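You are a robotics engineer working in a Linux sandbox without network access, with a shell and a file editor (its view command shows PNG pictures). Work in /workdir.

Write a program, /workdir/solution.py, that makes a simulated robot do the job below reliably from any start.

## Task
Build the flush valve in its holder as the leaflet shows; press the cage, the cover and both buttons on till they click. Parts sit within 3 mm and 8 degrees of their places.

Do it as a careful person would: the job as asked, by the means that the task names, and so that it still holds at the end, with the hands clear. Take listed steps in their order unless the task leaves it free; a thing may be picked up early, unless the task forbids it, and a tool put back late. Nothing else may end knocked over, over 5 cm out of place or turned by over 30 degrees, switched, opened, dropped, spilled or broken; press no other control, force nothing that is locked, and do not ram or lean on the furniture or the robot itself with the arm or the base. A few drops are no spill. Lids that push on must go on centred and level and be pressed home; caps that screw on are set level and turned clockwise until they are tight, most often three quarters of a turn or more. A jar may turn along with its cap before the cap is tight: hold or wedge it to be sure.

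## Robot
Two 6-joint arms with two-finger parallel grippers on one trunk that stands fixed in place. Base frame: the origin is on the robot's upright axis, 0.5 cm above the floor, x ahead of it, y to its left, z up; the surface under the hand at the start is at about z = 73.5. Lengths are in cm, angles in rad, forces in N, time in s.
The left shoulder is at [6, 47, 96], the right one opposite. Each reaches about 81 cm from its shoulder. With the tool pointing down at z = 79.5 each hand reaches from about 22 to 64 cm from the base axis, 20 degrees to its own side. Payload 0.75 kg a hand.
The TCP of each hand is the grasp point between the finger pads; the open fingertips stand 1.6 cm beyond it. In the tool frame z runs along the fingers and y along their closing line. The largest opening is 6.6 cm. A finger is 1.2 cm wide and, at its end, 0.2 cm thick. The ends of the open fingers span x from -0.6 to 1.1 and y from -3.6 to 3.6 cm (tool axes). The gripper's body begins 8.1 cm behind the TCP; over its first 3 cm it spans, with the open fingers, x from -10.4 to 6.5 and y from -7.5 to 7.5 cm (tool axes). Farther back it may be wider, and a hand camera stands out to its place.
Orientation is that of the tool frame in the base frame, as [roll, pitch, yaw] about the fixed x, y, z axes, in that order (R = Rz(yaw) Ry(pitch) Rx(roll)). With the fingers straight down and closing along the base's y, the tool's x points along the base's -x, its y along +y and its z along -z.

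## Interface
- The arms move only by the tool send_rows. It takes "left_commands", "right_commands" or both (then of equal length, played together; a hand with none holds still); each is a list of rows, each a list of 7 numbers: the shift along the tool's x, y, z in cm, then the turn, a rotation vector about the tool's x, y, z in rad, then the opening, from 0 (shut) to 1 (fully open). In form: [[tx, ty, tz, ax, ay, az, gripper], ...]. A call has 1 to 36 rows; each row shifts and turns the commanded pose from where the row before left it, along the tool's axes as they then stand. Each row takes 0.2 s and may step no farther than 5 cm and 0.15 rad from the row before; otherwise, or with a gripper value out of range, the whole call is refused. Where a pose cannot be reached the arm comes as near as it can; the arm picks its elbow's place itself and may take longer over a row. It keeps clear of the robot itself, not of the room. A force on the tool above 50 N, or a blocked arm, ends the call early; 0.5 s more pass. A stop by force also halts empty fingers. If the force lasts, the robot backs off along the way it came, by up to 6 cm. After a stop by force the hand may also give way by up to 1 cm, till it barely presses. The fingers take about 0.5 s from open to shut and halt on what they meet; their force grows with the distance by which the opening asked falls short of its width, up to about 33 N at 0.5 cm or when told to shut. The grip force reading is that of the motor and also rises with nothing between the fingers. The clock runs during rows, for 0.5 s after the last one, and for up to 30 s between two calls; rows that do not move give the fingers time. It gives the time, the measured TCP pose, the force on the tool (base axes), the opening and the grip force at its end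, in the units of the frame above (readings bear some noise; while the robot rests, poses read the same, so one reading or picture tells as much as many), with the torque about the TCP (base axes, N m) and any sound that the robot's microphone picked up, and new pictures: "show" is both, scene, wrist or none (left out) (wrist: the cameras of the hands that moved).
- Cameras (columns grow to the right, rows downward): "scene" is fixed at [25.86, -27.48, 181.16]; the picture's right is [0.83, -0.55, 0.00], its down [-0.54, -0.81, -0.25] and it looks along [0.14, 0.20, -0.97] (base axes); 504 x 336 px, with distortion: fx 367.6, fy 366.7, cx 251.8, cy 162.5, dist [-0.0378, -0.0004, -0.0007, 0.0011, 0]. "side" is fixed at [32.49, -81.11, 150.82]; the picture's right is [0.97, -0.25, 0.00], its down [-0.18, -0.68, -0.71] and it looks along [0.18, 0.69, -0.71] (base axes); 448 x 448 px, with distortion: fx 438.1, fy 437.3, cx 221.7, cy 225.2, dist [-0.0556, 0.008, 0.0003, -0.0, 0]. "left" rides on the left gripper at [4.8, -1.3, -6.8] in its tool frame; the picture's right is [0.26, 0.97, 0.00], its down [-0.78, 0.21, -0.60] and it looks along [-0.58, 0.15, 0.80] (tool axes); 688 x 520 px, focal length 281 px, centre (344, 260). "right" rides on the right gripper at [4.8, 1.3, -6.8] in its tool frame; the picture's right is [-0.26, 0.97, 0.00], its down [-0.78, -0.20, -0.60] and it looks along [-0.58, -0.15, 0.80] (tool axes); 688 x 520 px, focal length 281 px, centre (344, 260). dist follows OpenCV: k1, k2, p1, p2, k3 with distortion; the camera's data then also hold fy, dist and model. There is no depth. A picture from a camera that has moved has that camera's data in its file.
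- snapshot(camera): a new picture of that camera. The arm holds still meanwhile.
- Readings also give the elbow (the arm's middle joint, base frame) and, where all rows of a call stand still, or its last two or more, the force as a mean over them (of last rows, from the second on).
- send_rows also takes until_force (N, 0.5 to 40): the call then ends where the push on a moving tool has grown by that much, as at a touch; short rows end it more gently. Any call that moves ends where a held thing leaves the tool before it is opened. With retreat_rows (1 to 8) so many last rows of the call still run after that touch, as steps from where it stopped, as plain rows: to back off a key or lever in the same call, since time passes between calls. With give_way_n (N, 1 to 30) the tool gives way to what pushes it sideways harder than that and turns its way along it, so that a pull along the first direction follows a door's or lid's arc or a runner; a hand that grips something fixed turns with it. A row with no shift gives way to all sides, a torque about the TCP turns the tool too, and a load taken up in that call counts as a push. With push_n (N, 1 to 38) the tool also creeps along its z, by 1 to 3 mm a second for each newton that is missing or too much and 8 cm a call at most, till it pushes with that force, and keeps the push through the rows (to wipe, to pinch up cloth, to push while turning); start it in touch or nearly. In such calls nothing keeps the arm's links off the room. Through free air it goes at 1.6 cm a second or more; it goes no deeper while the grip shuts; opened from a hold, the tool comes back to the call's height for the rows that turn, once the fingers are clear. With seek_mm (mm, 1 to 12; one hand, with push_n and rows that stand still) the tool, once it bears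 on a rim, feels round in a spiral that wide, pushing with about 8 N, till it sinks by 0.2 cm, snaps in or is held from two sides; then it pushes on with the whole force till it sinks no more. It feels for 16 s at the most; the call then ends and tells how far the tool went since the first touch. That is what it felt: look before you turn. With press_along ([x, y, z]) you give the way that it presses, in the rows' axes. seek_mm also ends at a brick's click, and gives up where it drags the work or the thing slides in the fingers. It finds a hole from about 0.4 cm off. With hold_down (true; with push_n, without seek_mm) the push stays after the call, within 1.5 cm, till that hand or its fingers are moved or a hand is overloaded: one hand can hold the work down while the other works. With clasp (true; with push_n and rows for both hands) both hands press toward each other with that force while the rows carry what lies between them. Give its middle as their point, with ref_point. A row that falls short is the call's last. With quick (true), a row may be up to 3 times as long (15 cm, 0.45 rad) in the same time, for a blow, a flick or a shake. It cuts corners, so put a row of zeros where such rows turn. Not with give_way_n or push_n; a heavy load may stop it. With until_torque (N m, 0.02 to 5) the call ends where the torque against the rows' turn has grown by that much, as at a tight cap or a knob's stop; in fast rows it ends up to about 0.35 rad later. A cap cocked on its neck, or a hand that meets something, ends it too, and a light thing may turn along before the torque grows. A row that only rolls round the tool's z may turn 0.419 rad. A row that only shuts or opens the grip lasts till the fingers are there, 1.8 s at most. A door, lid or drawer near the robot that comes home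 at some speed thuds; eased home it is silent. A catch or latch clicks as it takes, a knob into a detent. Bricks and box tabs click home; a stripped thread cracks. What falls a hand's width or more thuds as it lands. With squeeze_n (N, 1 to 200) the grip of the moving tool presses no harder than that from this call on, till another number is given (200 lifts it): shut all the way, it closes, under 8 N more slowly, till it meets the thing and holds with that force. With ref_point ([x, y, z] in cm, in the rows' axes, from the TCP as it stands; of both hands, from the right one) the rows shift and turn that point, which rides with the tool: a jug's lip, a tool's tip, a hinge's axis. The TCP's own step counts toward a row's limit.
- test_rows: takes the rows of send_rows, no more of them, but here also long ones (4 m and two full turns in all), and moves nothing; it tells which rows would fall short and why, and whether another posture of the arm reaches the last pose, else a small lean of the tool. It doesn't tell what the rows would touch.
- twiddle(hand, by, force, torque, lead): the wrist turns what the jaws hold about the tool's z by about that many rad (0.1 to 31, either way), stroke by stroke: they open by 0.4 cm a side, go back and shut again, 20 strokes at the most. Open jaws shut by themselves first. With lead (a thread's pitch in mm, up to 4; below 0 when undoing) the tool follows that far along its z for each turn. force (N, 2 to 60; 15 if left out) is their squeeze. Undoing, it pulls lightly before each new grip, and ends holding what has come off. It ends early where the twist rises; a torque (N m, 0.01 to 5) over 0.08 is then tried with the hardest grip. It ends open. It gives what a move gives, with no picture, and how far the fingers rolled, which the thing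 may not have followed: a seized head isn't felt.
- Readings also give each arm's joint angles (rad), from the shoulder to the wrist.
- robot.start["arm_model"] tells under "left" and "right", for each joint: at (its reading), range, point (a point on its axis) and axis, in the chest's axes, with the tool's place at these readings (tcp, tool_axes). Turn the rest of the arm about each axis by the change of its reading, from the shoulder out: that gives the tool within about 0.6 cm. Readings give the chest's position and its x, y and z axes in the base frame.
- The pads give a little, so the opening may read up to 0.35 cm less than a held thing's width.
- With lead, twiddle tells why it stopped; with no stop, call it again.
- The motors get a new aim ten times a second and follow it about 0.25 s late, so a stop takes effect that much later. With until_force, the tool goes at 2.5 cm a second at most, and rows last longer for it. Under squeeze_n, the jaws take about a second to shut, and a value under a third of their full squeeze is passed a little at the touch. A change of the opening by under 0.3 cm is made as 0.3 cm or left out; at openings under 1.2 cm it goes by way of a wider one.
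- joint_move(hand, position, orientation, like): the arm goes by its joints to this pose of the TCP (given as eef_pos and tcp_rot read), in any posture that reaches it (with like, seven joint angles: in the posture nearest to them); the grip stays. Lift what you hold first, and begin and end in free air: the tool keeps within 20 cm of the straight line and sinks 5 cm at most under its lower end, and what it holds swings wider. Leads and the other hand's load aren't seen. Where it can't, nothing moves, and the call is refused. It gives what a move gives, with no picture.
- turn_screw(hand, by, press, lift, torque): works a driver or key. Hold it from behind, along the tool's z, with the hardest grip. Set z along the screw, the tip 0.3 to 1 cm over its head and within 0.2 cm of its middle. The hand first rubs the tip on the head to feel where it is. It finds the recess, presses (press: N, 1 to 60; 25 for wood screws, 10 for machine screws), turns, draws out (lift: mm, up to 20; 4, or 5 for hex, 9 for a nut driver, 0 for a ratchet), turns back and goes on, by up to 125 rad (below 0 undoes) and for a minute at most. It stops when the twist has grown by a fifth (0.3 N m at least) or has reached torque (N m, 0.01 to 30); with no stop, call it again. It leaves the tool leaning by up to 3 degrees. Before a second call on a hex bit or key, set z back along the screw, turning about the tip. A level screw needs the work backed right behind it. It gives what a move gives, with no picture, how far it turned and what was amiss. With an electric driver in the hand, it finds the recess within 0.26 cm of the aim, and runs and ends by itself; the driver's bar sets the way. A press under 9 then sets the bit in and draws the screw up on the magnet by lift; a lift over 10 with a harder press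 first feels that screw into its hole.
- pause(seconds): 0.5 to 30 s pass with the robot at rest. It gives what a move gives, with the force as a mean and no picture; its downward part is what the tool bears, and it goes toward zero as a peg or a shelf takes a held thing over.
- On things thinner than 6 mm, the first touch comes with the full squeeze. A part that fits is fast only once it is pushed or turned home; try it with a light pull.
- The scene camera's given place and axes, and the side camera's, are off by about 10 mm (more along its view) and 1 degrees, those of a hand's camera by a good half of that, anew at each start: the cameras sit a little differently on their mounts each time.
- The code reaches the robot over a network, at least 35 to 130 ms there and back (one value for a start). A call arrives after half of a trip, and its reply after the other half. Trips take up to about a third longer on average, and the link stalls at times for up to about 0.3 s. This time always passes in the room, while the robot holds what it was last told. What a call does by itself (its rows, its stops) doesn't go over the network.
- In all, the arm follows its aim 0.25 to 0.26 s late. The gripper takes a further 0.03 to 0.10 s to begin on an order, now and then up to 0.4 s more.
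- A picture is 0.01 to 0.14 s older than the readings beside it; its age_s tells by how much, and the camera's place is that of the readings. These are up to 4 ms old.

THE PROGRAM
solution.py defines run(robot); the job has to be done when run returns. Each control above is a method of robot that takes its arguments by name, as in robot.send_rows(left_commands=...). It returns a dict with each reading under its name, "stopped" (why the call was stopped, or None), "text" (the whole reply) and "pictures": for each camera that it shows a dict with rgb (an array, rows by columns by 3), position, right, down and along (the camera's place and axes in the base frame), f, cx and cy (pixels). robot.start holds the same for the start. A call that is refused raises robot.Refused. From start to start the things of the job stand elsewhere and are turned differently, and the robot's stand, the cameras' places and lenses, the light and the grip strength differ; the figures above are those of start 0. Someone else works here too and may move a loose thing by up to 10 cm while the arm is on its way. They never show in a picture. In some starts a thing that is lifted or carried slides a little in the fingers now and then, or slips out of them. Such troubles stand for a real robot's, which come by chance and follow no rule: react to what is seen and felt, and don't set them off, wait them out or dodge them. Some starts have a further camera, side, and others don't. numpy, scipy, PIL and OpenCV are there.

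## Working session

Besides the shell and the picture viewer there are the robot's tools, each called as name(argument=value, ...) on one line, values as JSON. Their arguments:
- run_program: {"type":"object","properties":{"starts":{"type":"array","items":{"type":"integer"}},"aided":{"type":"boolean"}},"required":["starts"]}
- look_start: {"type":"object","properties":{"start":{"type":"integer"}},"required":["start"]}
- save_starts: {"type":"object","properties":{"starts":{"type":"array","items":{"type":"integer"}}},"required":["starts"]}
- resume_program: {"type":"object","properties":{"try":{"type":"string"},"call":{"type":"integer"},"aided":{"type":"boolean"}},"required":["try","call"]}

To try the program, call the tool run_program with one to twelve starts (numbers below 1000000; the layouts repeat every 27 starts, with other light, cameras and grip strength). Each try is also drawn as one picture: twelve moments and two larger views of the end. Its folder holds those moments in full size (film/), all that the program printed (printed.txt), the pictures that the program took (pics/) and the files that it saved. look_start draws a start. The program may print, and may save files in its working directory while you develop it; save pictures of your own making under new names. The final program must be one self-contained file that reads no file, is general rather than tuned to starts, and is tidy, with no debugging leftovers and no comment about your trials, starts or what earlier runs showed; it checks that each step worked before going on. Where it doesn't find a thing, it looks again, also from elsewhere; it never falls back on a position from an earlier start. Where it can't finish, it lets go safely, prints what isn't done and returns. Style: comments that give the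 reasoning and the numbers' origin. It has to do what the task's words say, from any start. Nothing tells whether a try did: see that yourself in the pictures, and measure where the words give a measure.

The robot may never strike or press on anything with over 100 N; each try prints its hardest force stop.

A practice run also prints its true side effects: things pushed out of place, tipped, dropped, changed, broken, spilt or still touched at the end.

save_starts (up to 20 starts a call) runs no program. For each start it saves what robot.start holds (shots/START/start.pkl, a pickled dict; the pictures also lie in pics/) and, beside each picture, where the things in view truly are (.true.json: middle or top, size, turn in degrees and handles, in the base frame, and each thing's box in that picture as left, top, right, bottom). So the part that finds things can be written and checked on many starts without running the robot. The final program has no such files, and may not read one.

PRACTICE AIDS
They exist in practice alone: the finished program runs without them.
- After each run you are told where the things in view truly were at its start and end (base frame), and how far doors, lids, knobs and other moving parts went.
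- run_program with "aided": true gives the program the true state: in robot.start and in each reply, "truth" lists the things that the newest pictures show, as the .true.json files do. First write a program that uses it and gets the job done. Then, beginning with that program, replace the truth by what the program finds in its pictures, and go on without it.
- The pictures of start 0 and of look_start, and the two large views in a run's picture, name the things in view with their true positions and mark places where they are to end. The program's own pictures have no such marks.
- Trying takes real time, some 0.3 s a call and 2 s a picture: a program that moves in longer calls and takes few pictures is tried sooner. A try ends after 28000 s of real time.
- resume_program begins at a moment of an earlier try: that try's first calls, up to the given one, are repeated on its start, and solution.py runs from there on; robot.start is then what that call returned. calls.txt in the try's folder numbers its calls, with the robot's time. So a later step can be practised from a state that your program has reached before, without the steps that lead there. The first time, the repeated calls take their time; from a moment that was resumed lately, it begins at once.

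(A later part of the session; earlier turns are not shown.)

View /tmp/a.png

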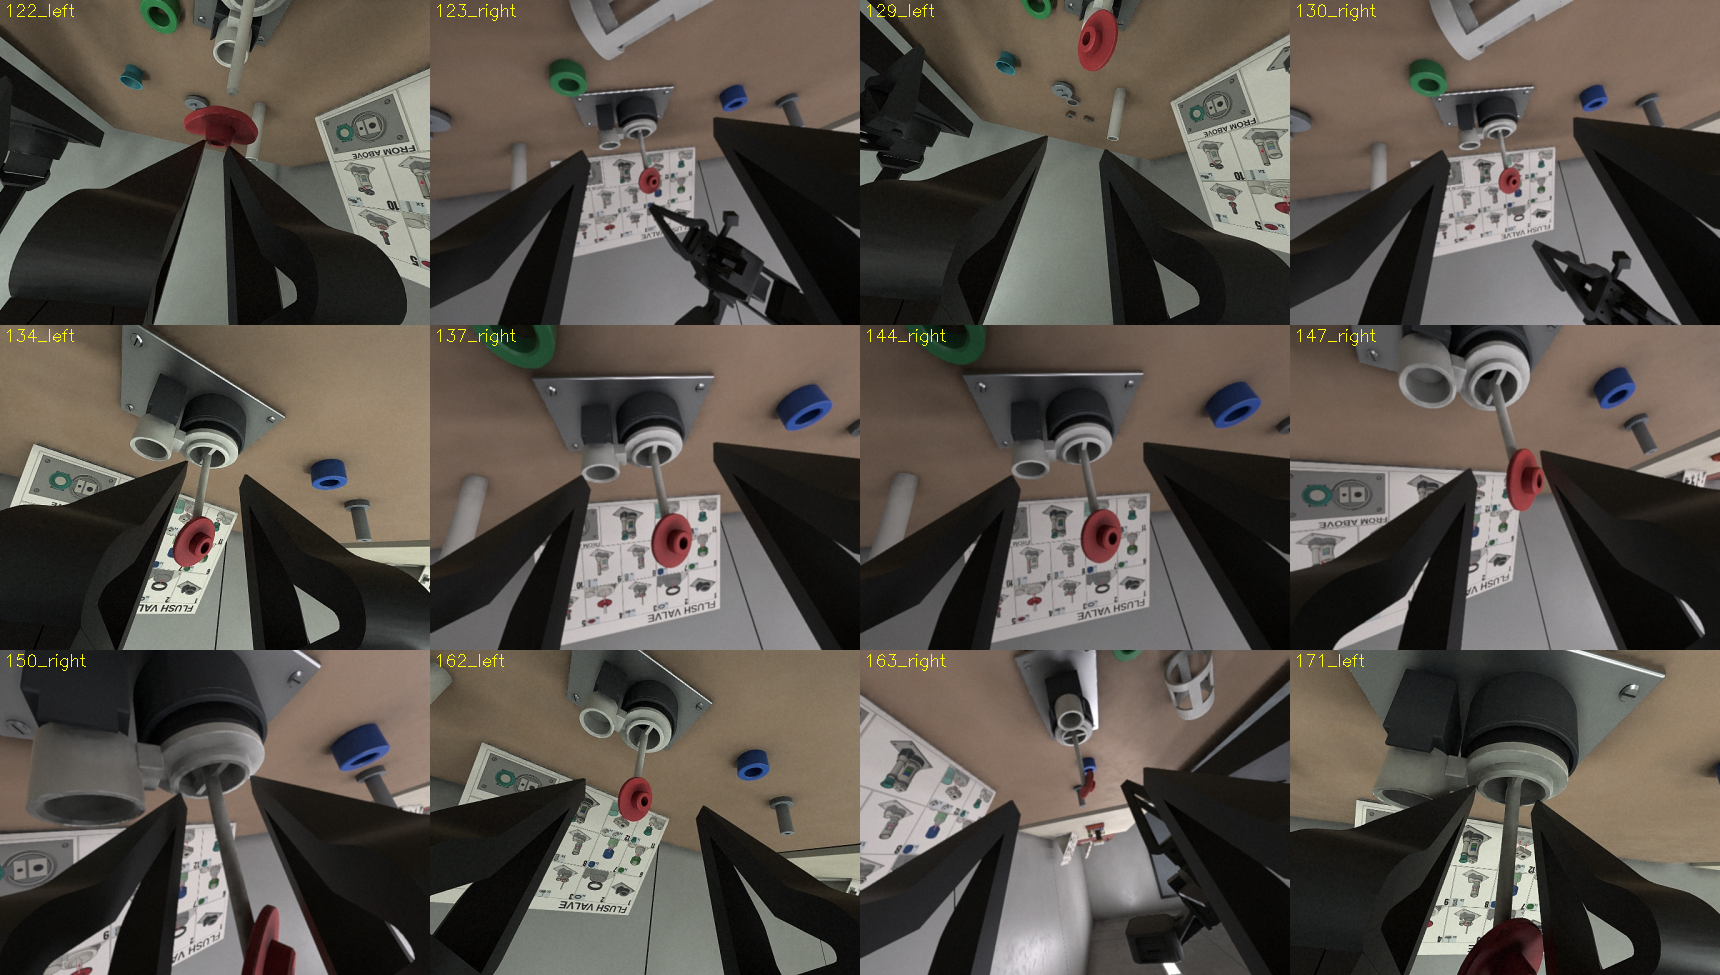

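```bash
cd /workdir && sed -n 230,376p src/g_sight.py; sed -n 55,208p src/c_view.py
```

```text
        """Where the lines of sight through some of every second pixel come down to a height."""
        C = self.world.pose(self.camera)
        way = self.picture.rays(2 * np.atleast_2d(cells)) @ C[:3, :3].T
        return C[:3, 3] + way * (height - C[2, 3]) / np.minimum(way[:, 2:], -1e-3)

    def oddness(self, part, pixels):
        """How unlike a part's colour some pixels are; its own give up to about 0.3."""
        image, table, _ = self.colours
        brightness = np.percentile(image[pixels][:, 0] - table[pixels][:, 0], 70) + np.log(BACKDROP).mean()
        colour = OPPONENT @ part.shape.colour
        return np.hypot(length(muted(np.median(image[pixels][:, 1:], 0)) - muted(colour[1:])),
                        (brightness - colour[0]) * (0.1 if part.shape.shiny else 0.3))

    def outline_match(self, part, R, blob, hidden, propped):
        """Lays a part, turned by R, under a blob. Gives the overlap of the outlines, and the pose."""
        C, scale = self.world.pose(self.camera), self.world.scale
        cells = np.argwhere(blob)[:, ::-1]
        # A coarse grid over the blob and as much again round it.
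        half = np.ptp(cells, axis=0).max() * 0.8 + 3
        steps = np.linspace(-half, half, 32)
        grid = np.stack(np.meshgrid(steps, steps), -1).reshape(-1, 2) + (cells.min(0) + cells.max(0)) / 2
        index = tuple(np.clip(np.round(grid).astype(int), 0, np.array(blob.shape[::-1]) - 1).T[::-1])
        shown = self.picture.holds(2 * grid, 0) & ~hidden[index]
        before_backdrop = shown & self.backdrop[index]
        shown &= ~before_backdrop
        inside, rays = blob[index] & shown, self.picture.rays(2 * grid)
        height = apply(part.resting(R, UP, scale), part.shape.middle * scale)[2]
        spot = target = self.spots_under(cells.mean(0), height)[0]
        for _ in range(2 if shown.all() else 5):
            T = part.resting(R, spot, scale)
            hit = first_hit([(part.shape, inverse(C) @ T, scale)], rays)[1] == 0
            if not 0.4 < np.sum(hit & shown) / max(inside.sum(), 1) < 3:
                return 0.0, T
            spot = spot + target - self.spots_under(grid[hit & shown].mean(0), height)[0]
        # What is hidden counts half against the match; but a part is bound to overlap what it leans on.
        union = np.sum((hit & shown) | inside) + (0.1 if propped else 0.5) * np.sum(hit & ~shown & ~before_backdrop)
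        return np.sum(hit & inside) / union, T

    def guesses_filling(self, blob, hidden, names, propped=False):
        """The likeliest parts and poses that would fill a blob, as (score, name, pose)."""
        found = []
        for part in (PARTS[name] for name in names):
            odd = self.oddness(part, blob)
            for k, turns in enumerate(part.attitudes(20 * DEG, propped) if odd < 0.42 else ()):
                tries = []
                for R in turns:
                    if len(tries) < 5 or any(overlap for overlap, _ in tries):
                        tries.append(self.outline_match(part, R, blob, hidden, propped))
                # Things stand upright more often than not.
                unlikely = odd + 0.1 * (k > 0 or propped)
                found += [(overlap - unlikely, part.name, T) for overlap, T in tries if overlap > 0.45]
        return leading(found, 16)

    def guesses_propped(self, blob, hidden):
        """A part that fell may lean on another thing; whatever in the blob has another hue is taken for that."""
        hues, found = muted(self.colours[0][..., 1:]), []
        for name in sorted(self.world.missing & self.world.handled):
            prop = blob & (length(hues - muted(OPPONENT[1:] @ SHAPES[name].colour)) > 0.3)
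            if prop.sum() < 0.8 * blob.sum():
                found += self.guesses_filling(blob & ~prop, hidden | prop, [name], propped=True)
        return found

    def guesses_within(self, blob, hidden, names):
        """Parts that touch in the picture make one blob, so each is slid to where it lies within that."""
        back, scale, found = inverse(self.world.pose(self.camera)), self.world.scale, []
        cells = np.argwhere(blob)[:, ::-1]
        cells = cells[np.all(cells % int(1 + np.sqrt(len(cells) / 400)) == 0, 1)]
        # Bare table where the part should be counts heavily against it; beyond the frame nothing can be told.
        worth = np.pad(np.where(grown(blob), 1, np.where(hidden | self.backdrop, 0, -3)), 1)
        for name in names:
            part, guesses = PARTS[name], []
            skin = part.shape.skin[::1 + len(part.shape.skin) // 150] * scale
            for k, turns in enumerate(part.attitudes(10 * DEG)):
                for R in turns:
                    T = part.resting(R, np.zeros(2), scale)
                    spots = self.spots_under(cells, apply(T, part.shape.middle * scale)[2]) * (1, 1, 0)
                    pixels = self.picture.project(apply(back @ T, skin) + (spots @ back[:3, :3].T)[:, None]) / 2
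                    columns, rows = np.clip(np.round(pixels).astype(int), -1, blob.shape[::-1]).T
                    values = worth[rows + 1, columns + 1]
                    best = values.mean(0).argmax()
                    inside = values[:, best] > 0
                    area = cv2.contourArea(cv2.convexHull(pixels[best].astype(np.float32))) * inside.mean()
                    # What looks smaller than 32 px square would find some edges that fit in any clutter.
                    if area > max(16 ** 2, 0.2 * blob.sum()) and values[:, best].mean() > 0.5:
                        odd = self.oddness(part, (rows[inside, best], columns[inside, best]))
                        score = values[:, best].mean() - odd - 0.1 * (k > 0) - 0.3 * max(1 - area / blob.sum(), 0)
                        guesses.append((score, name, frame(spots[best]) @ T))
            found += leading(guesses, 6)
        return found

    def recognise(self, guesses, names):
        """The guess that the picture's edges bear out best, if any, as (score, name, pose)."""
        others, found = self.solids(names), [(0, 0, None, None)]
        for score, name, T in guesses:
            fit = self.guess(name, T, self.world.footing(PARTS[name], T, 0.3, 12 * DEG), others)
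            score = 0.5 * score + fit.merit
            # Right guesses score 1 to 1.3.
            if score > 0.95:
                found.append((score + fit.detail, score, name, T))
        return max(found, key=lambda entry: entry[0])[1:]

    def search(self, close=False):
        """Looks for the missing parts among what the known ones don't explain.

        A part that is partly hidden, or only fills some of a blob, is easily mistaken; that takes a close look.
        """
        world, tried, eye = self.world, [], self.world.pose(self.camera)[:3, 3]
        while world.missing:
            unseen = [name for name in PARTS if name in world.missing or world.loose(name) and name not in self.seen]
            blobs = self.blobs([name for name in world.things if name not in unseen])
            for blob, hidden, whole in blobs:
                # Close looks are taken from up to 34 cm; what they show farther off is no clearer than before.
                near = close and np.median(length(self.ground[1][blob] - eye)) < 42
                if not (whole or near) or any(np.sum(blob & old) > 0.8 * np.sum(blob | old) for old in tried):
                    continue
                tried.append(blob)
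                guesses = self.guesses_filling(blob, hidden, unseen)
                if near:
                    guesses += self.guesses_within(blob, hidden, unseen)
                if near and whole:
                    guesses += self.guesses_propped(blob, hidden)
                score, name, T = self.recognise(guesses, unseen)
                if close and name: note("within", name, score, T[:3, 3], tilt_of(T) / DEG)  #DEV
                # A part that is believed to lie elsewhere needs a better score than it had.
                if name and (name in world.missing or score > world.trust[name] + 0.05):
                    self.enter(name, T, unseen)
                    world.trust[name] = score
                    world.missing.discard(name)
                    self.confirm(PARTS[name])
                    break
            else:
                # What stays unexplained is worth a closer look, twice so if it was seen whole.
                self.riddles = [np.median(self.ground[1][blob], 0)
                                for blob, _, whole in blobs for _ in range(1 + whole)]
                return

    def enter(self, name, T, unseen):
        """Enters a new find. Its place came from this picture, so it says nothing about the camera's."""
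        world = self.world
        world.put(name, T, world.footing(PARTS[name], T, 0.3, 12 * DEG))
        fit = self.fit(name, SHAPES[name], self.solids({name, *unseen}))
        world.put(name, T, world.footing(PARTS[name], T, 1.2, 12 * DEG))
        world.loosen(name, world.footing(PARTS[name], T, 10, 0))
        J = world.seen_from(self.camera, name)[1]
        fit.pull = np.linalg.solve(np.eye(7) + fit.information @ (J @ world.cov @ J.T + fit.slack),
                                   fit.information @ fit.step + fit.pull)
        self.accept(name, fit)
    for k, (shape, T, scale) in enumerate(solids):
        t, n = shape.cast(inverse(T)[:3, 3] / scale, rays @ T[:3, :3] / scale)
        closer = t < reach
        reach[closer], which[closer], normal[closer] = t[closer], k, n[closer] @ T[:3, :3].T
    return reach, which, normal


class Edges:
    """The edge samples of one solid that a camera can see, with the contrast to expect."""

    def __init__(self, picture, solid, solids, up, most=400):
        shape, T, scale = solid
        local, along, out, keep = shape.edges(inverse(T)[:3, 3] / scale)
        point = apply(T, local * scale)
        keep &= (point[:, 2] > 1.5) & picture.holds(picture.project(point))
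        index = np.flatnonzero(keep)
        index = index[np.linspace(0, len(index) - 1, min(len(index), 2 * most)).astype(int)]
        # A sample lifted 0.2 mm off its edge is in view if nothing lies before it.
        lifted = apply(T, (local[index] + 0.02 * out[index]) * scale)
        index = index[first_hit(solids, lifted)[0] > 0.998]
        point = point[index]
        pixel = picture.project(point)
        run = (picture.project(point + 0.01 * along[index] @ T[:3, :3].T) - pixel) / 0.01
        normal = unit(run)[:, ::-1] * (1, -1)
        # The faces 1.5 px to either side tell the colour step. Light comes from above:
        # upright walls are about 0.4 darker in log brightness than level faces.
        colours = np.array([s[0].colour for s in solids] + [np.log(BACKDROP)])
        shiny = np.array([s[0].shiny for s in solids] + [False])
        reach, which, face = (a.reshape(2, len(index), *a.shape[1:]) for a in first_hit(
            solids, picture.rays(np.r_[pixel + 1.5 * normal, pixel - 1.5 * normal])))
        shade = np.where(which < 0, 0, 0.4 * (face @ up - 1))
        colour = (colours[which] + shade[..., None]) @ OPPONENT.T
        step = colour[0] - colour[1]
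        tinted = length(step[:, 1:]) > 0.3
        either_way = ~tinted & ((np.abs(step[:, 0]) < 0.3) | shiny[which].any(0))
        step[:, 0] = np.where(either_way, np.copysign(0.4, step[:, 0]), step[:, 0] * np.where(tinted, 0.4, 1))
        # Creases inside one smooth face (where two pieces of the model meet) don't show.
        with np.errstate(invalid="ignore"):
            seen = ((which[0] != which[1]) | (np.sum(face[0] * face[1], 1) < 0.9)
                    | (np.abs(reach[0] - reach[1]) > 0.5) | shape.shiny)
        self.index, self.local, self.pixel = index[seen], local[index[seen]], pixel[seen]
        self.normal = normal[seen]
        self.contrast = unit(step[seen]).astype(np.float32)
        self.either_way = either_way[seen].astype(np.float32)
        # Samples closer together than 3 px see the same pixels and share their say.
        self.weight = np.minimum(1, length(run[seen]) * shape.spacing / 3)

    def match(self, picture, pixel, span):
        """For each sample, the way along its normal to the likeliest edge, and how clear that is."""
        steps = np.arange(-int(span) - 2, int(span) + 3)
        strength = picture.strength(self, pixel[:, None] + steps[:, None] * self.normal[:, None])
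        before, here, after = strength[:, :-2], strength[:, 1:-1], strength[:, 2:]
        peak = (here >= before) & (here > after) & (here > 0)
        way = steps[1:-1] + np.where(peak, (after - before) / (2 * (2 * here - before - after) + 1e-9), 0)
        merit = np.where(peak, np.sqrt(np.abs(here)), 0) * np.exp(-(way / span) ** 2)
        best = np.arange(len(pixel)), merit.argmax(1)
        return way[best], peak[best] * here[best] ** 2 / (here[best] ** 2 + picture.grain ** 2)

    def shift_scores(self, picture, span, stride=1.5):
        """The share of the edges found when all are shifted alike, over a square of shifts."""
        steps = np.arange(-int(span / stride), int(span / stride) + 1) * stride
        shifts = np.stack(np.meshgrid(steps, steps), -1).reshape(-1, 2)
        strength = np.maximum(picture.strength(self, self.pixel[:, None] + shifts), 0)
        score = self.weight @ (strength / (strength + 2 * picture.grain)) / self.weight.sum()
        return shifts, score


def pixel_motion(picture, T, local):
    """How the pixels of a solid's points move with a nudge of its pose (points x 2 x 6)."""
    point = apply(T, local)
    lens = np.zeros((len(point), 2, 3))
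    lens[:, 0, 0] = lens[:, 1, 1] = 1
    lens[:, :, 2] = -point[:, :2] / point[:, 2:]
    shift = (lens * (picture.f / point[:, 2, None, None])) @ T[:3, :3]
    return np.concatenate([shift, np.cross(local[:, None], shift)], 2)


class Fit:
    """Lays a solid's edges on those in a picture.

    The seven unknowns are a nudge of its pose and a change of its scale; prior is their
    covariance. amount tells how much edge is in view, support which share of it was found.
    """

    def __init__(self, picture, solid, others, up, prior, step=np.zeros(7)):
        self.picture, self.solid, self.others, self.up = picture, solid, others, up
        self.step, self.support, self.surprise = step, 0.0, 0.0
        if not self._trace():
            return
        # Shadows and blur shift an outline by some 0.3 px, and fatten or thin it
        # by as much, which looks like a change of scale.
        shift = 0.3 * length(solid[1][:3, 3]) / picture.f
        self.slack = np.diag(np.r_[[shift] * 3, [0.3 * DEG] * 3, 0.002 + 0.3 / self.edges.pixel.std(0).sum()] ** 2)
        prior = prior + self.slack
        stiffness = np.linalg.inv(prior)
        span = self._shift(prior)
        rounds = 4 + int(3 * np.log(span / 2))
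        for k, span in enumerate(np.maximum(span * 0.72 ** np.arange(rounds), 2)):
            if k % 3 == 1 and not self._trace():
                return
            pixel, motion = self._pixels()
            way, clear = self.edges.match(picture, pixel, span)
            J = np.einsum("ij,ijk->ik", self.edges.normal, motion)
            # A match is trusted to a third of the span that was searched, strays less.
            weight = clear * self.edges.weight / ((span / 3) ** 2 + way ** 2)
            self.information = J.T @ (J * weight[:, None])
            self.step = self.step + np.linalg.solve(self.information + stiffness,
                                                    J.T @ (weight * way) - stiffness @ self.step)
        say = self.edges.weight * (1 - 0.5 * self.edges.either_way)
        self.found = np.sqrt(clear) * np.exp(-(way / 1.3) ** 2)
        self.support = say @ self.found / say.sum()
        self.pull = stiffness @ self.step
        self.surprise = np.sqrt(self.step @ self.pull)

    @property
    def placed(self):
        shape, T, scale = self.solid
        return shape, T @ nudge(self.step), scale + self.step[6]

    @property
    def merit(self):
        return self.support - 0.004 * self.surprise ** 2

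    @property
    def detail(self):
        """A bonus on merit for telling poses apart: a part's plain side fits a picture of its other side, too."""
        return 0.15 * np.log1p(self.amount * self.support)

    def _trace(self):
        self.edges = Edges(self.picture, self.placed, [self.placed] + self.others, self.up)
        self.amount = self.edges.weight.sum()
        return self.amount > 12

    def _pixels(self):
        _, T, scale = self.placed
        local = self.edges.local
        motion = pixel_motion(self.picture, T, local * scale)
        return (self.picture.project(apply(T, local * scale)),
                np.concatenate([motion, motion[..., :3] @ local[..., None]], 2))

    def _shift(self, prior):
        """Slides the whole outline to where it fits best; gives the span that is left to search."""
        motion = self._pixels()[1]
        mean = motion.mean(0)
        doubt = mean @ prior @ mean.T + np.eye(2)
        span = min(3 * np.sqrt(doubt.diagonal().max()), 45)
        if span > 4:
            shifts, score = self.edges.shift_scores(self.picture, span)
            score -= 0.005 * np.sum(shifts @ np.linalg.inv(doubt) * shifts, 1)
            gain = prior @ mean.T @ np.linalg.inv(doubt)
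            self.step = self.step + gain @ shifts[score.argmax()]
            prior = prior - gain @ mean @ prior
        J = np.einsum("ij,ijk->ik", self.edges.normal, motion)
        return np.clip(2.5 * np.sqrt(np.mean(np.sum(J @ prior * J, 1))), 2.5, 50)
```

```bash
cd /workdir && cat src/j_scout.py | sed -n 12,82p; grep -n "def next_move" -A52 src/h_plan.py; sed -n 168,190p src/e_parts.py; cat dev/x_base.py
```

```text
class Scout:
    def __init__(self, world, planner, arms):
        self.world, self.planner, self.arms = world, planner, arms

    def lookouts(self, rows):
        for x, y, azimuth, tilt in rows:
            for side, arm in self.arms.items():
                outward = np.sign(SHOULDER[side][1, 3])
                yield arm, frame((x, outward * y, 30), leaning(-outward * azimuth * DEG, tilt * DEG))

    def survey(self, start):
        """Finds the parts and, from how they shift between the views, the errors of arms and cameras."""
        world = self.world
        sights = [Sight(world, Picture(start["pictures"][side]), side) for side in SHOULDER]
        for sight in sights:
            sight.read(search=True, fingers=True)
        for arm, T in self.lookouts(LOOKOUTS[:4]):
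            # The fingers show how the camera is mounted, best at more than one opening.
            arm.opening = 0.4 if len(sights) < 4 else 1.0
            with contextlib.suppress(Setback):
                arm.move_to(T)
            sights.append(arm.look(search=True, fingers=True))
        # The first pictures were read with arms that were some degrees off, so all are read again;
        # first those with half-open fingers, whose outline is the hardest to mistake.
        for search in (True, False):
            world.start_over()
            for sight in sights[2:] + sights[:2]:
                sight.again().read(search, fingers=True)
        self.planner.table = [world.pose(name)[:2, 3] for name in world.things + list(SHOULDER)]

    def closer(self, point, distance=28):
        """Views of a spot on the table from each arm that can give one, the nearer arm first."""
        for side in sorted(SHOULDER, key=lambda s: length(SHOULDER[s][:3, 3] - point)):
            T = self.planner.vantage(side, point * (1, 1, 0), BESIDE_FINGERS, (distance, distance + 6), (10, 0, 20, 30))
            if T is not None:
                yield self.arms[side], T

    def viewpoints(self, names, riddles):
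        """Round where the parts last were, then over the whole table, then at what was left unexplained most often.

        Each view comes with whether it is a close one.
        """
        world = self.world
        for name in names & set(world.things):
            yield from zip(self.closer(world.pose(name)[:3, 3]), itertools.repeat(True))
        yield from zip(self.lookouts(LOOKOUTS[::-1]), itertools.repeat(False))
        known = [apply(world.pose(name), SHAPES[name].middle) for name in set(world.things) - world.missing]
        spots = np.reshape([spot for spot in riddles if all(length((spot - p)[:2]) > 2 for p in known)], (-1, 3))
        for _ in range(6):
            if len(spots):
                near = length(spots[:, None] - spots) < 5
                near = near[near.sum(1).argmax()]
                yield from zip(self.closer(spots[near].mean(0)), itertools.repeat(True))
                spots = spots[~near]

    def find(self, names):
        """Looks from one place after another until none of these parts is missing; tells whether so."""
        riddles = []
        for (arm, T), close in self.viewpoints(names & self.world.missing, riddles):
            if not names & self.world.missing:
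                break
            with contextlib.suppress(Setback):
                arm.opening = 1.0
                arm.move_to(T)
                sight = arm.look(search=True)
                if close:
                    sight.search(close)
                riddles += sight.riddles
        return not names & self.world.missing
187:    def next_move(self, part):
188-        """The first leg of a part's cheapest way to its place: side, grip, and where that leg ends.
189-
190-        It ends at the place itself, or where the part is set down to be taken differently; a part
191-        that is taken before its turn has to be set down.
192-        """
193-        world, sides = self.world, list(SHOULDER)
194-        goal, early, obstacles = place_of(world, part), part.name != world.in_work, self.obstacles((part.name,))
195-
196-        def costs(pose, *more):
197-            return np.array([self.reach_costs(side, part, pose, *more) for side in sides])
198-
199-        if part.reversible:
200-            # Of a lying part's two like ends, the one nearer to the robot is to go up.
201-            T = world.pose(part.name)
202-            nearest = min((S[:3, 3] for S in SHOULDER.values()), key=lambda p: length(p - T[:3, 3]))
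203-            if T[:3, 2] @ (nearest - T[:3, 3]) < 0:
204-                world.relabel(part.name, about(part.shape.middle * world.scale, rot_x(np.pi)))
205-        T = world.pose(part.name)
206-        start = costs(T, obstacles) + self.penalties[part]
207-        # A part that is on its way in is pushed on as it sits; it is neither turned nor set down.
208-        # One that has tipped over on a short lead-in is lifted off like a loose one.
209-        tipped = part.entries[0] < 3 and goal[:3, 2] @ T[:3, 2] < np.cos(20 * DEG)
210-        threaded = not world.loose(part.name) and (
211-            part.name in world.clicked or length(offset(goal, T)[:2]) < OVER_PLACE and not tipped)
212-        goal = part.turned_like(goal, T) if threaded else goal
213-        # Fitting needs more care than fetching. Turns that leave the part looking the same will do.
214-        exact = 1.5 * costs(goal, obstacles, np.linspace(0.8, part.entries[0] + 2.5, 3), HARDEST_PUSH * part.tight)
215-        # A hand that comes from the other arm's side leaves that one little room to watch.
216-        fingers = (goal @ self.grips(part))[..., :2, 2]
217-        exact += [np.maximum(fingers @ unit((goal - SHOULDER[OTHER[side]])[:2, 3]), 0) ** 2 for side in sides]
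218-        turns = np.arange(0, len(AZIMUTHS), len(AZIMUTHS) // (1 if threaded else part.folds or len(AZIMUTHS)))
219-        turned = np.array([np.roll(exact, -k, 1) for k in turns])
220-        stops = []
221-        if early or not threaded and np.min(start + turned.min(0)) > start.min() + exact.min() + REGRIP:
222-            # It may be set down upright or, if it lies on its side, on that side again.
223-            rests = [np.eye(3)] + [T[:3, :3]] * bool(world.loose(part.name) and abs(T[2, 2]) < 0.5)
224-            stops = [part.resting(rot_z(yaw) @ rest, spot, world.scale) for spot in self.free_spots(part)
225-                     for rest in rests for yaw in np.arange(12) * 30 * DEG]
226-        tables, checked = [costs(T) for T in stops], set()
227-        while True:
228-            # Cost to go for each grip, over up to three stops; obstacles are only checked on the best route.
229-            layers = [turned.min(0)]
230-            for _ in range(3 if stops else 0):
231-                layers.append(np.min([c + np.min(c + layers[-1]) + REGRIP for c in tables], 0))
232-            totals = start + layers
233-            totals[0] += np.inf if early else 0
234-            if np.isinf(totals.min()):
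235-                return None if threaded else self.fetch(part)
236-            depth, *grip = np.unravel_index(totals.argmin(), totals.shape)
237-            first = grip = tuple(grip)
238-            route = []
239-            for layer in layers[:depth][::-1]:


# In the leaflet's order. Places and entries follow from stacking the shapes above; grips lie
# high enough for the fingers to clear the part's neighbours once it is home.
PARTS = {part.name: part for part in (
    Part("holder", None, (0, 0), (), (0, 0), folds=1),
    Part("gasket", "holder", (0, 3.5), (0.3,), (0.95, 0.4), reversible=True, wall=2.57, rubber=True),
    Part("seat", "holder", (0, 2.19), (2.15, 1.15), (7.0, 0.39), (0.9, 2.08), folds=1, guide="gasket"),
    Part("seal", "seat", (0, 3.27), (8.4,), (1.23, 0.88), (0.1, 2.07), fit="tight", bite=0.15, rubber=True),
    Part("tube", "seat", (0, 3.68), (7.05,), (5.0, 1.08), (0.55, 1.98)),
    Part("green float", "tube", (0, 1.12), (6.15,), (1.3, 2.08), reversible=True),
    Part("blue float", "tube", (0, 3.11), (4.15,), (1.8, 2.08), reversible=True),
    Part("cage", "seat", (0, 2.61), (6.9, 0.7), (7.7, 2.57), (0.7, 2.57), folds=4, fit="clicks",
         guide="blue float", top=(0, 9.06, 1.98)),
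    Part("pipe", "seat", (PIPE_X, 2.6), (2.07,), (7.5, 1.28), reversible=True, fit="tight", top=(0, 12.08, 0.83)),
    Part("cover", "cage", (0, 8.39), (2.87, 0.67), (1.4, 2.65), (1.0, 2.65), folds=1, fit="clicks",
         guide="pipe", top=(np.mean(LUGS), 1.59, 0)),
    Part("funnel", "pipe", (0, 10.92), (1.16,), (2.6, 2.08), (0.6, 1.56), top=(0, 2.75, 1.56)),
    Part("big button", "cover", (LUGS[0], 1.58), (0.68,), (1.0, 1.15), (0.45, 1.15), folds=2, fit="clicks",
         half_length=1.66, top=(0, 1.4, 0)),
    Part("small button", "cover", (LUGS[1], 1.58), (0.68,), (1.0, 0.71), (0.45, 0.71), folds=2, fit="clicks",
         half_length=1.66, top=(0, 1.4, 0)))}
STEPS = list(PARTS.values())[1:]
import numpy as np, time, pickle
from scipy.spatial.transform import Rotation as Rot
def pose(r,h): return np.array(r[h+'_eef_pos'],float), Rot.from_euler('xyz',r[h+'_tcp_rot']).as_matrix()
DOWN=np.diag([-1.,1,-1])
def Rx(a): return Rot.from_euler('x',a,degrees=True).as_matrix()
def Ry(a): return Rot.from_euler('y',a,degrees=True).as_matrix()
def Rz(a): return Rot.from_euler('z',a,degrees=True).as_matrix()
SH={'left':np.array([6,47,96.]),'right':np.array([6,-47,96.])}
def lean(h,p,tilt,roll=0,daz=0):
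    d=np.array(p)-SH[h]; az=np.degrees(np.arctan2(d[1],d[0]))+daz
    return Rz(az)@Ry(-tilt)@DOWN@Rz(roll)
def reach(h,p,R): return np.linalg.norm(np.array(p)-20*R[:,2]-SH[h])
def rows_to(p0,R0,p1,R1,g,step=3.0):
    rv=Rot.from_matrix(R0.T@R1).as_rotvec()
    n=int(max(1,np.ceil(np.linalg.norm(p1-p0)/step),np.ceil(np.linalg.norm(rv)/0.12)))
    rows=[];R=R0
    for i in range(n):
        rows.append([*(R.T@(p1-p0)/n),*(rv/n),g]); R=R@Rot.from_rotvec(rv/n).as_matrix()
    return [[float(x) for x in r] for r in rows]
class X:
    def __init__(s,robot):
        s.robot=robot; s.r=robot.start; s.cmd={h:pose(s.r,h) for h in SH}; s.g={h:1.0 for h in SH}; s.log=[]; s.truth={}
        s.take(s.r,'start')
    def take(s,r,tag):
        for t in r.get('truth',[]): s.truth[t['name']]=t
        if 'left_eef_pos' in r: s.r=r
        s.log.append((tag,dict(s.r,**r),dict(s.cmd)))
    def go(s,h,p,R=None,g=None,step=3.0,tag='',**k):
        p=np.array(p,float)
        if R is None: R=s.cmd[h][1]
        if g is not None: s.g[h]=g
        if reach(h,p,R)>59.5: print('UNREACHABLE',h,p,reach(h,p,R)); return s.r
        rows=rows_to(*s.cmd[h],p,R,s.g[h],step)
        while len(rows)>36:
            s.robot.send_rows(**{h+'_commands':rows[:36]}); rows=rows[36:]
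        r=s.robot.send_rows(**{h+'_commands':rows},**k)
        s.cmd[h]=(p,R)
        s.take(r,tag)
        q,Q=pose(r,h)
        print(len(s.log)-1,tag,h,'cmd',np.round(p,2),'err',np.round(q-p,2),np.round(np.degrees(Rot.from_matrix(Q@R.T).as_rotvec()),2),r['stopped'],r[h+'_force'],r[h+'_finger_gap'],r[h+'_gripper_force'],r['time_s'],r[h+'_joint angles'],{k:v for k,v in r.items() if not k.startswith(('left','right','chest')) and k not in ('text','stopped','time_s','truth','pictures')})
        return r
    def snap(s,c,tag=''):
        r=s.robot.snapshot(camera=c); s.take(r,tag); return r
    def save(s): pickle.dump(s.log,open('log.pkl','wb'))
L1=np.hypot(5.955,30);A1=np.arctan2(5.955,30);L2=30.;L3=19.97
def ry(a): c,s=np.cos(a),np.sin(a); return np.array([[c,0,s],[0,1,0],[-s,0,c]])
def rz(a): c,s=np.cos(a),np.sin(a); return np.array([[c,-s,0],[s,c,0],[0,0,1]])
def fk(h,q):
    B=rz(q[0]);F=B@ry(q[1]+q[2]);R=F@rz(q[3])@ry(q[4])@rz(q[5])
    return SH[h]+L1*(B@ry(q[1]+A1))[:,2]+L2*F[:,2]+L3*R[:,2],R
def ik(h,p,R):
    d=p-L3*R[:,2]-SH[h];D=np.linalg.norm(d)
    if D>60.5: return None
    az=np.arctan2(d[1],d[0]);ph=np.arctan2(np.hypot(d[0],d[1]),d[2])
    a1=ph-np.arccos((L1**2+D*D-L2**2)/(2*L1*D));a2=ph+np.arccos((L2**2+D*D-L1**2)/(2*L2*D))
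    M=(rz(az)@ry(a2)).T@R
    return np.array([az,a1-A1,a2-a1+A1,np.arctan2(M[1,2],M[0,2]),np.arccos(M[2,2]),np.arctan2(M[2,1],-M[2,0])])
HULL=np.array([[0,3.3,1.2,.7],[0,-3.3,1.2,.7],[0,4.3,-3,1.8],[0,-4.3,-3,1.8],[0,5,-6,2.5],[0,-5,-6,2.5],[0,5,-9.5,3.5],[0,-5,-9.5,3.5],[0,0,-10,4],[5.3,1.4,-7.5,1.8],[5.3,-1.4,-7.5,1.8],[-8.6,0,-11.5,3.2],[0,0,-15,4],[0,0,-20,4]])
def clear(p,R,things,zt):
    C=p+HULL[:,:3]@R.T; m=(C[:,2]-HULL[:,3]-zt).min()
    for x,y,r,top in things:
        dr=np.maximum(np.hypot(C[:,0]-x,C[:,1]-y)-r,0);dz=np.maximum(C[:,2]-top,0)
        m=min(m,(np.hypot(dr,dz)-HULL[:,3]).min())
    m=min(m,((69-C[:,0])*0.81+(C[:,2]-zt)*0.58-HULL[:,3]).min())
    return m
def goq(x,h,qs,g=None,tag='',**k):
    if g is not None: x.g[h]=g
    q0=ik(h,*x.cmd[h]); rows=[]; cur=x.cmd[h]
    for q in qs:
        n=int(max(1,np.ceil(np.max(np.abs(q-q0)/[.06,.06,.08,.2,.13,.13]))))
        for i in range(n):
            nx=fk(h,q0+(q-q0)*(i+1)/n); rows+=rows_to(*cur,*nx,x.g[h],4.9); cur=nx
        q0=q
    while len(rows)>36:
        r=x.robot.send_rows(**{h+'_commands':rows[:36]}); rows=rows[36:]
        if r['stopped']: print(r['stopped'])
    r=x.robot.send_rows(**{h+'_commands':rows},**k); x.cmd[h]=cur; x.take(r,tag)
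    if r['stopped']: print(r['stopped'])
    return r
def mount(x,h):
    p,R=pose(x.log[0][1],h); c=x.log[0][1]['pictures'][h]
    return R.T@(c['position']-p), R.T@np.array([c['right'],c['down'],c['along']]).T
def raised(h,q,z=102):
    q=q.copy()
    while fk(h,q)[0][2]<z: q[1]-=0.02
    return q
```

```bash
cd /workdir && cat dev/x_drop.py; echo -----; cat dev/x_drop2.py; echo ----; sed -n 14,75p src/i_arm.py; grep -n "def check_hold" -A48 src/i_arm.py; cat dev/slips.py
```

```text
# drops some parts on purpose, in a random attitude, over a free spot
_advance, _bring = Job.advance, Fitting.bring
DROPPED = set()
def bring(self, hold):
    arm, part, world = self.arm, self.part, self.world
    seed = int(abs(arm.robot.start['left_eef_pos'][0] * 1e4 + arm.robot.start['pictures']['left']['rgb'][:9, :9].sum()))
    order = list(np.random.default_rng(seed).permutation(list(PARTS)[1:]))
    if part.name in order[:DROPS] and part.name not in DROPPED and not self.move.threaded:
        DROPPED.add(part.name); rng = np.random.default_rng(seed + len(DROPPED))
        spots = arm.planner.free_spots(part); hand = hand_shapes(WIDEST)[2]
        for k in range(3000):
            R = Rotation.random(random_state=rng).as_matrix()
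            T = raised(part.resting(R, spots[rng.integers(len(spots))] + (4, 0), world.scale), rng.uniform(3, 9))
            tool = (T @ inverse(world.value[part.name]))[None]
            if R[2, 2] < -0.2 + k / 3000 and strain(world.joints_for(arm.side, tool))[0] < 1.2 and min(lowest(tool, hand.corners).min(), hand.distance(tool, arm.planner.obstacles())[0], arm.planner.body_room(arm.side, backed_off(tool), hand)[0]) > 2.5: break
        arm.move_to(tool[0]); note('DROP', part.name, tilt_of(T) / DEG, T[:3, 3])
        arm.set_gap(WIDEST); arm.slide(raised(arm.pose, 2)); arm.set_gap(0)
        raise Setback('dropped on purpose')
    _bring(self, hold)
Fitting.bring = bring
DROPS = 4
-----


# drops some parts on purpose, in a random attitude, over a free spot
_advance, _bring = Job.advance, Fitting.bring
DROPPED = set()
def bring(self, hold):
    arm, part, world = self.arm, self.part, self.world
    seed = int(abs(arm.robot.start['left_eef_pos'][0] * 1e4 + arm.robot.start['pictures']['left']['rgb'][:9, :9].sum()))
    order = ["seal", "seat"]
    if part.name in order[:DROPS] and part.name not in DROPPED and not self.move.threaded:
        DROPPED.add(part.name); rng = np.random.default_rng(seed + len(DROPPED))
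        spots = arm.planner.free_spots(part); hand = hand_shapes(WIDEST)[2]
        for k in range(3000):
            R = Rotation.random(random_state=rng).as_matrix()
            T = raised(part.resting(R, spots[rng.integers(len(spots))] + (4, 0), world.scale), rng.uniform(3, 9))
            tool = (T @ inverse(world.value[part.name]))[None]
            if R[2, 2] < -0.2 + k / 3000 and strain(world.joints_for(arm.side, tool))[0] < 1.2 and min(lowest(tool, hand.corners).min(), hand.distance(tool, arm.planner.obstacles())[0], arm.planner.body_room(arm.side, backed_off(tool), hand)[0]) > 2.5: break
        arm.move_to(tool[0]); note('DROP', part.name, tilt_of(T) / DEG, T[:3, 3])
        arm.set_gap(WIDEST); arm.slide(raised(arm.pose, 2)); arm.set_gap(0)
        raise Setback('dropped on purpose')
    _bring(self, hold)
Fitting.bring = bring
DROPS = 4
----
    """A step didn't work out; the part in question is tried again from a fresh look."""


class Blocked(Setback):
    """A move can't be made; nothing has moved."""


class Arm:
    def __init__(self, robot, planner, arms, side):
        self.robot, self.planner, self.arms, self.side = robot, planner, arms, side
        self.world = world = planner.world
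        self.lost, self.opening, self.width, self.sight = False, 1.0, 0.0, None
        self.read(robot.start)
        self.forget_aim()
        self.mount = inverse(self.reading(robot.start, side)) @ Picture(robot.start["pictures"][side]).given
        # The description gives about 5 mm, more along the view, and half a degree.
        world.put(side + " camera", self.mount, spread((0.35, 0.35, 0.7), 0.4 * DEG), side)

    @property
    def q(self):
        return self.world.joints[self.side]

    @property
    def pose(self):
        return self.world.pose(self.side)

    @property
    def gap(self):
        return self.world.gap[self.side]

    @property
    def other(self):
        return self.arms[OTHER[self.side]]

    @property
    def held(self):
        return next((name for name in PARTS if self.world.parent[name] == self.side), None)

    @property
    def gripping(self):
        """Whether the fingers are still about as far apart as when they shut on the part."""
        return not self.lost and self.gap > max(self.width - 0.6, 0.6 * self.width)

    @staticmethod
    def reading(reply, side):
        return frame(reply[side + "_eef_pos"], Rotation.from_euler("xyz", reply[side + "_tcp_rot"]).as_matrix())

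    def read(self, reply):
        self.reply = reply
        if any(sound in str(reply.get("heard")) for sound in ("snap", "click")):
            self.world.clicked.add(self.world.in_work)
        for side, shoulder in SHOULDER.items():
            self.world.read_arm(side, joints_for(inverse(shoulder) @ self.reading(reply, side)),
                                reply[side + "_finger_gap"])

    def forget_aim(self):
        """Guesses the motors' aim from the joints; the next two trips through free air will correct it."""
        self.aim, self.unsure = self.q + SAG_PER_CM * levers(self.q), 2
        # lean: which way each joint bears against its friction (-1 to 1); drift: the lead left unexplained.
        self.lean, self.drift = np.zeros(6), np.zeros(6)

    def play(self, aims, **options):
196:    def check_hold(self, shift, angle):
197-        """Sees how the held part sits; it may have slid between the pads and pivoted round their closing line.
198-
199-        Gives False if it should be in plain view but can't be made out.
200-        """
201-        world, name = self.world, self.held
202-        if not self.gripping:
203-            raise Setback("it has left the fingers")
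204-        before = world.value[name]
205-        A = adjoint(inverse(before) @ frame(PAD))
206-        world.loosen(name, A @ spread((shift, shift / 3, shift), (angle / 2, angle, angle / 2)) @ A.T)
207-        sight = self.look()
208-        # Where it is hidden from this camera, the other one has to tell.
209-        if sight.fits[name].merit < 0.45 and sight.fits[name].amount > 30:
210-            world.put(name, before, A @ spread((0.3, 0.05, 0.3), (2 * DEG, 12 * DEG, 2 * DEG)) @ A.T, self.side)
211-            fit = sight.follow(name, [np.r_[A @ (x, 0, z, 0, pivot * DEG, 0), 0] for pivot in (0, -12, 12, -24, 24)
212-                                      for x, z in ((0, 0), (0, 0.6), (0.5, 0.2), (-0.5, 0.2))])
213-            note("refit in hand", fit.support, fit.surprise)  #DEV
214-            if fit.merit <= 0.4:
215-                return False
216-        change = offset(before, world.value[name]) / np.repeat([.1, DEG], 3)  #DEV
217-        if np.abs(change).max() > 1.2: note("in hand change", change, self.gap)  #DEV
218-        return True
219-
220-    def shut(self, squeeze):
221-        self.set_gap(0, squeeze_n=squeeze)
222-        self.width, self.lost = self.gap, False
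223-
224-    def back_off(self, share=1.0):
225-        """Draws the hand up and back along the fingers; where the joints don't allow that, the shoulder lifts it."""
226-        try:
227-            self.slide(backed_off(self.pose, share), 1.2)
228-        except Blocked:
229-            self.follow(self.q - np.outer((1, 2, 3, 4), np.eye(6)[1]) * DEG, 1.2)
230-
231-    def let_go(self, parent):
232-        """Opens the fingers and backs the hand away; the part rides on parent from now on."""
233-        self.world.hand_over(self.held, parent)
234-        self.set_gap(self.width + SPARE)
235-        # Tips that have dropped past the rim of a wider part below would wedge on it and lift the
236-        # valve out of its holder. So they go straight up first, and open wider if they grip anything.
237-        with contextlib.suppress(Blocked):
238-            self.slide(raised(self.pose, 0.6), 0.6)
239-        if self.reply[self.side + "_gripper_force"] > 5:
240-            self.set_gap(WIDEST)
241-        self.back_off(0.9)
import glob,re,sys
n=0
for f in sorted(glob.glob(f'/workdir/runs/{sys.argv[1]}/log.txt')):
    carry=False;o=[]
    for l in open(f):
        w=re.sub(r'[\[\],]',' ',l).split()
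        if len(w)<2: continue
        if w[1]=='==': p=w[2]
        if w[1]=='gap': carry=True;g=int(w[0]);n+=1
        if w[1] in('sink','settle'): carry=False
        if carry and w[1:4]==['in','hand','change']:
            v=list(map(float,w[4:10]))
            if max(map(abs,v[:3]))>2.2 or max(map(abs,v[3:]))>4: o.append(f"{p}+{int(w[0])-g}{v}".replace(', ',' '))
        if carry and 'left the tool' in l and w[1]=='!!': o.append(p+' OUT')
    if o: print(f.split('/')[-2],*o)
print(n,'grips')
```

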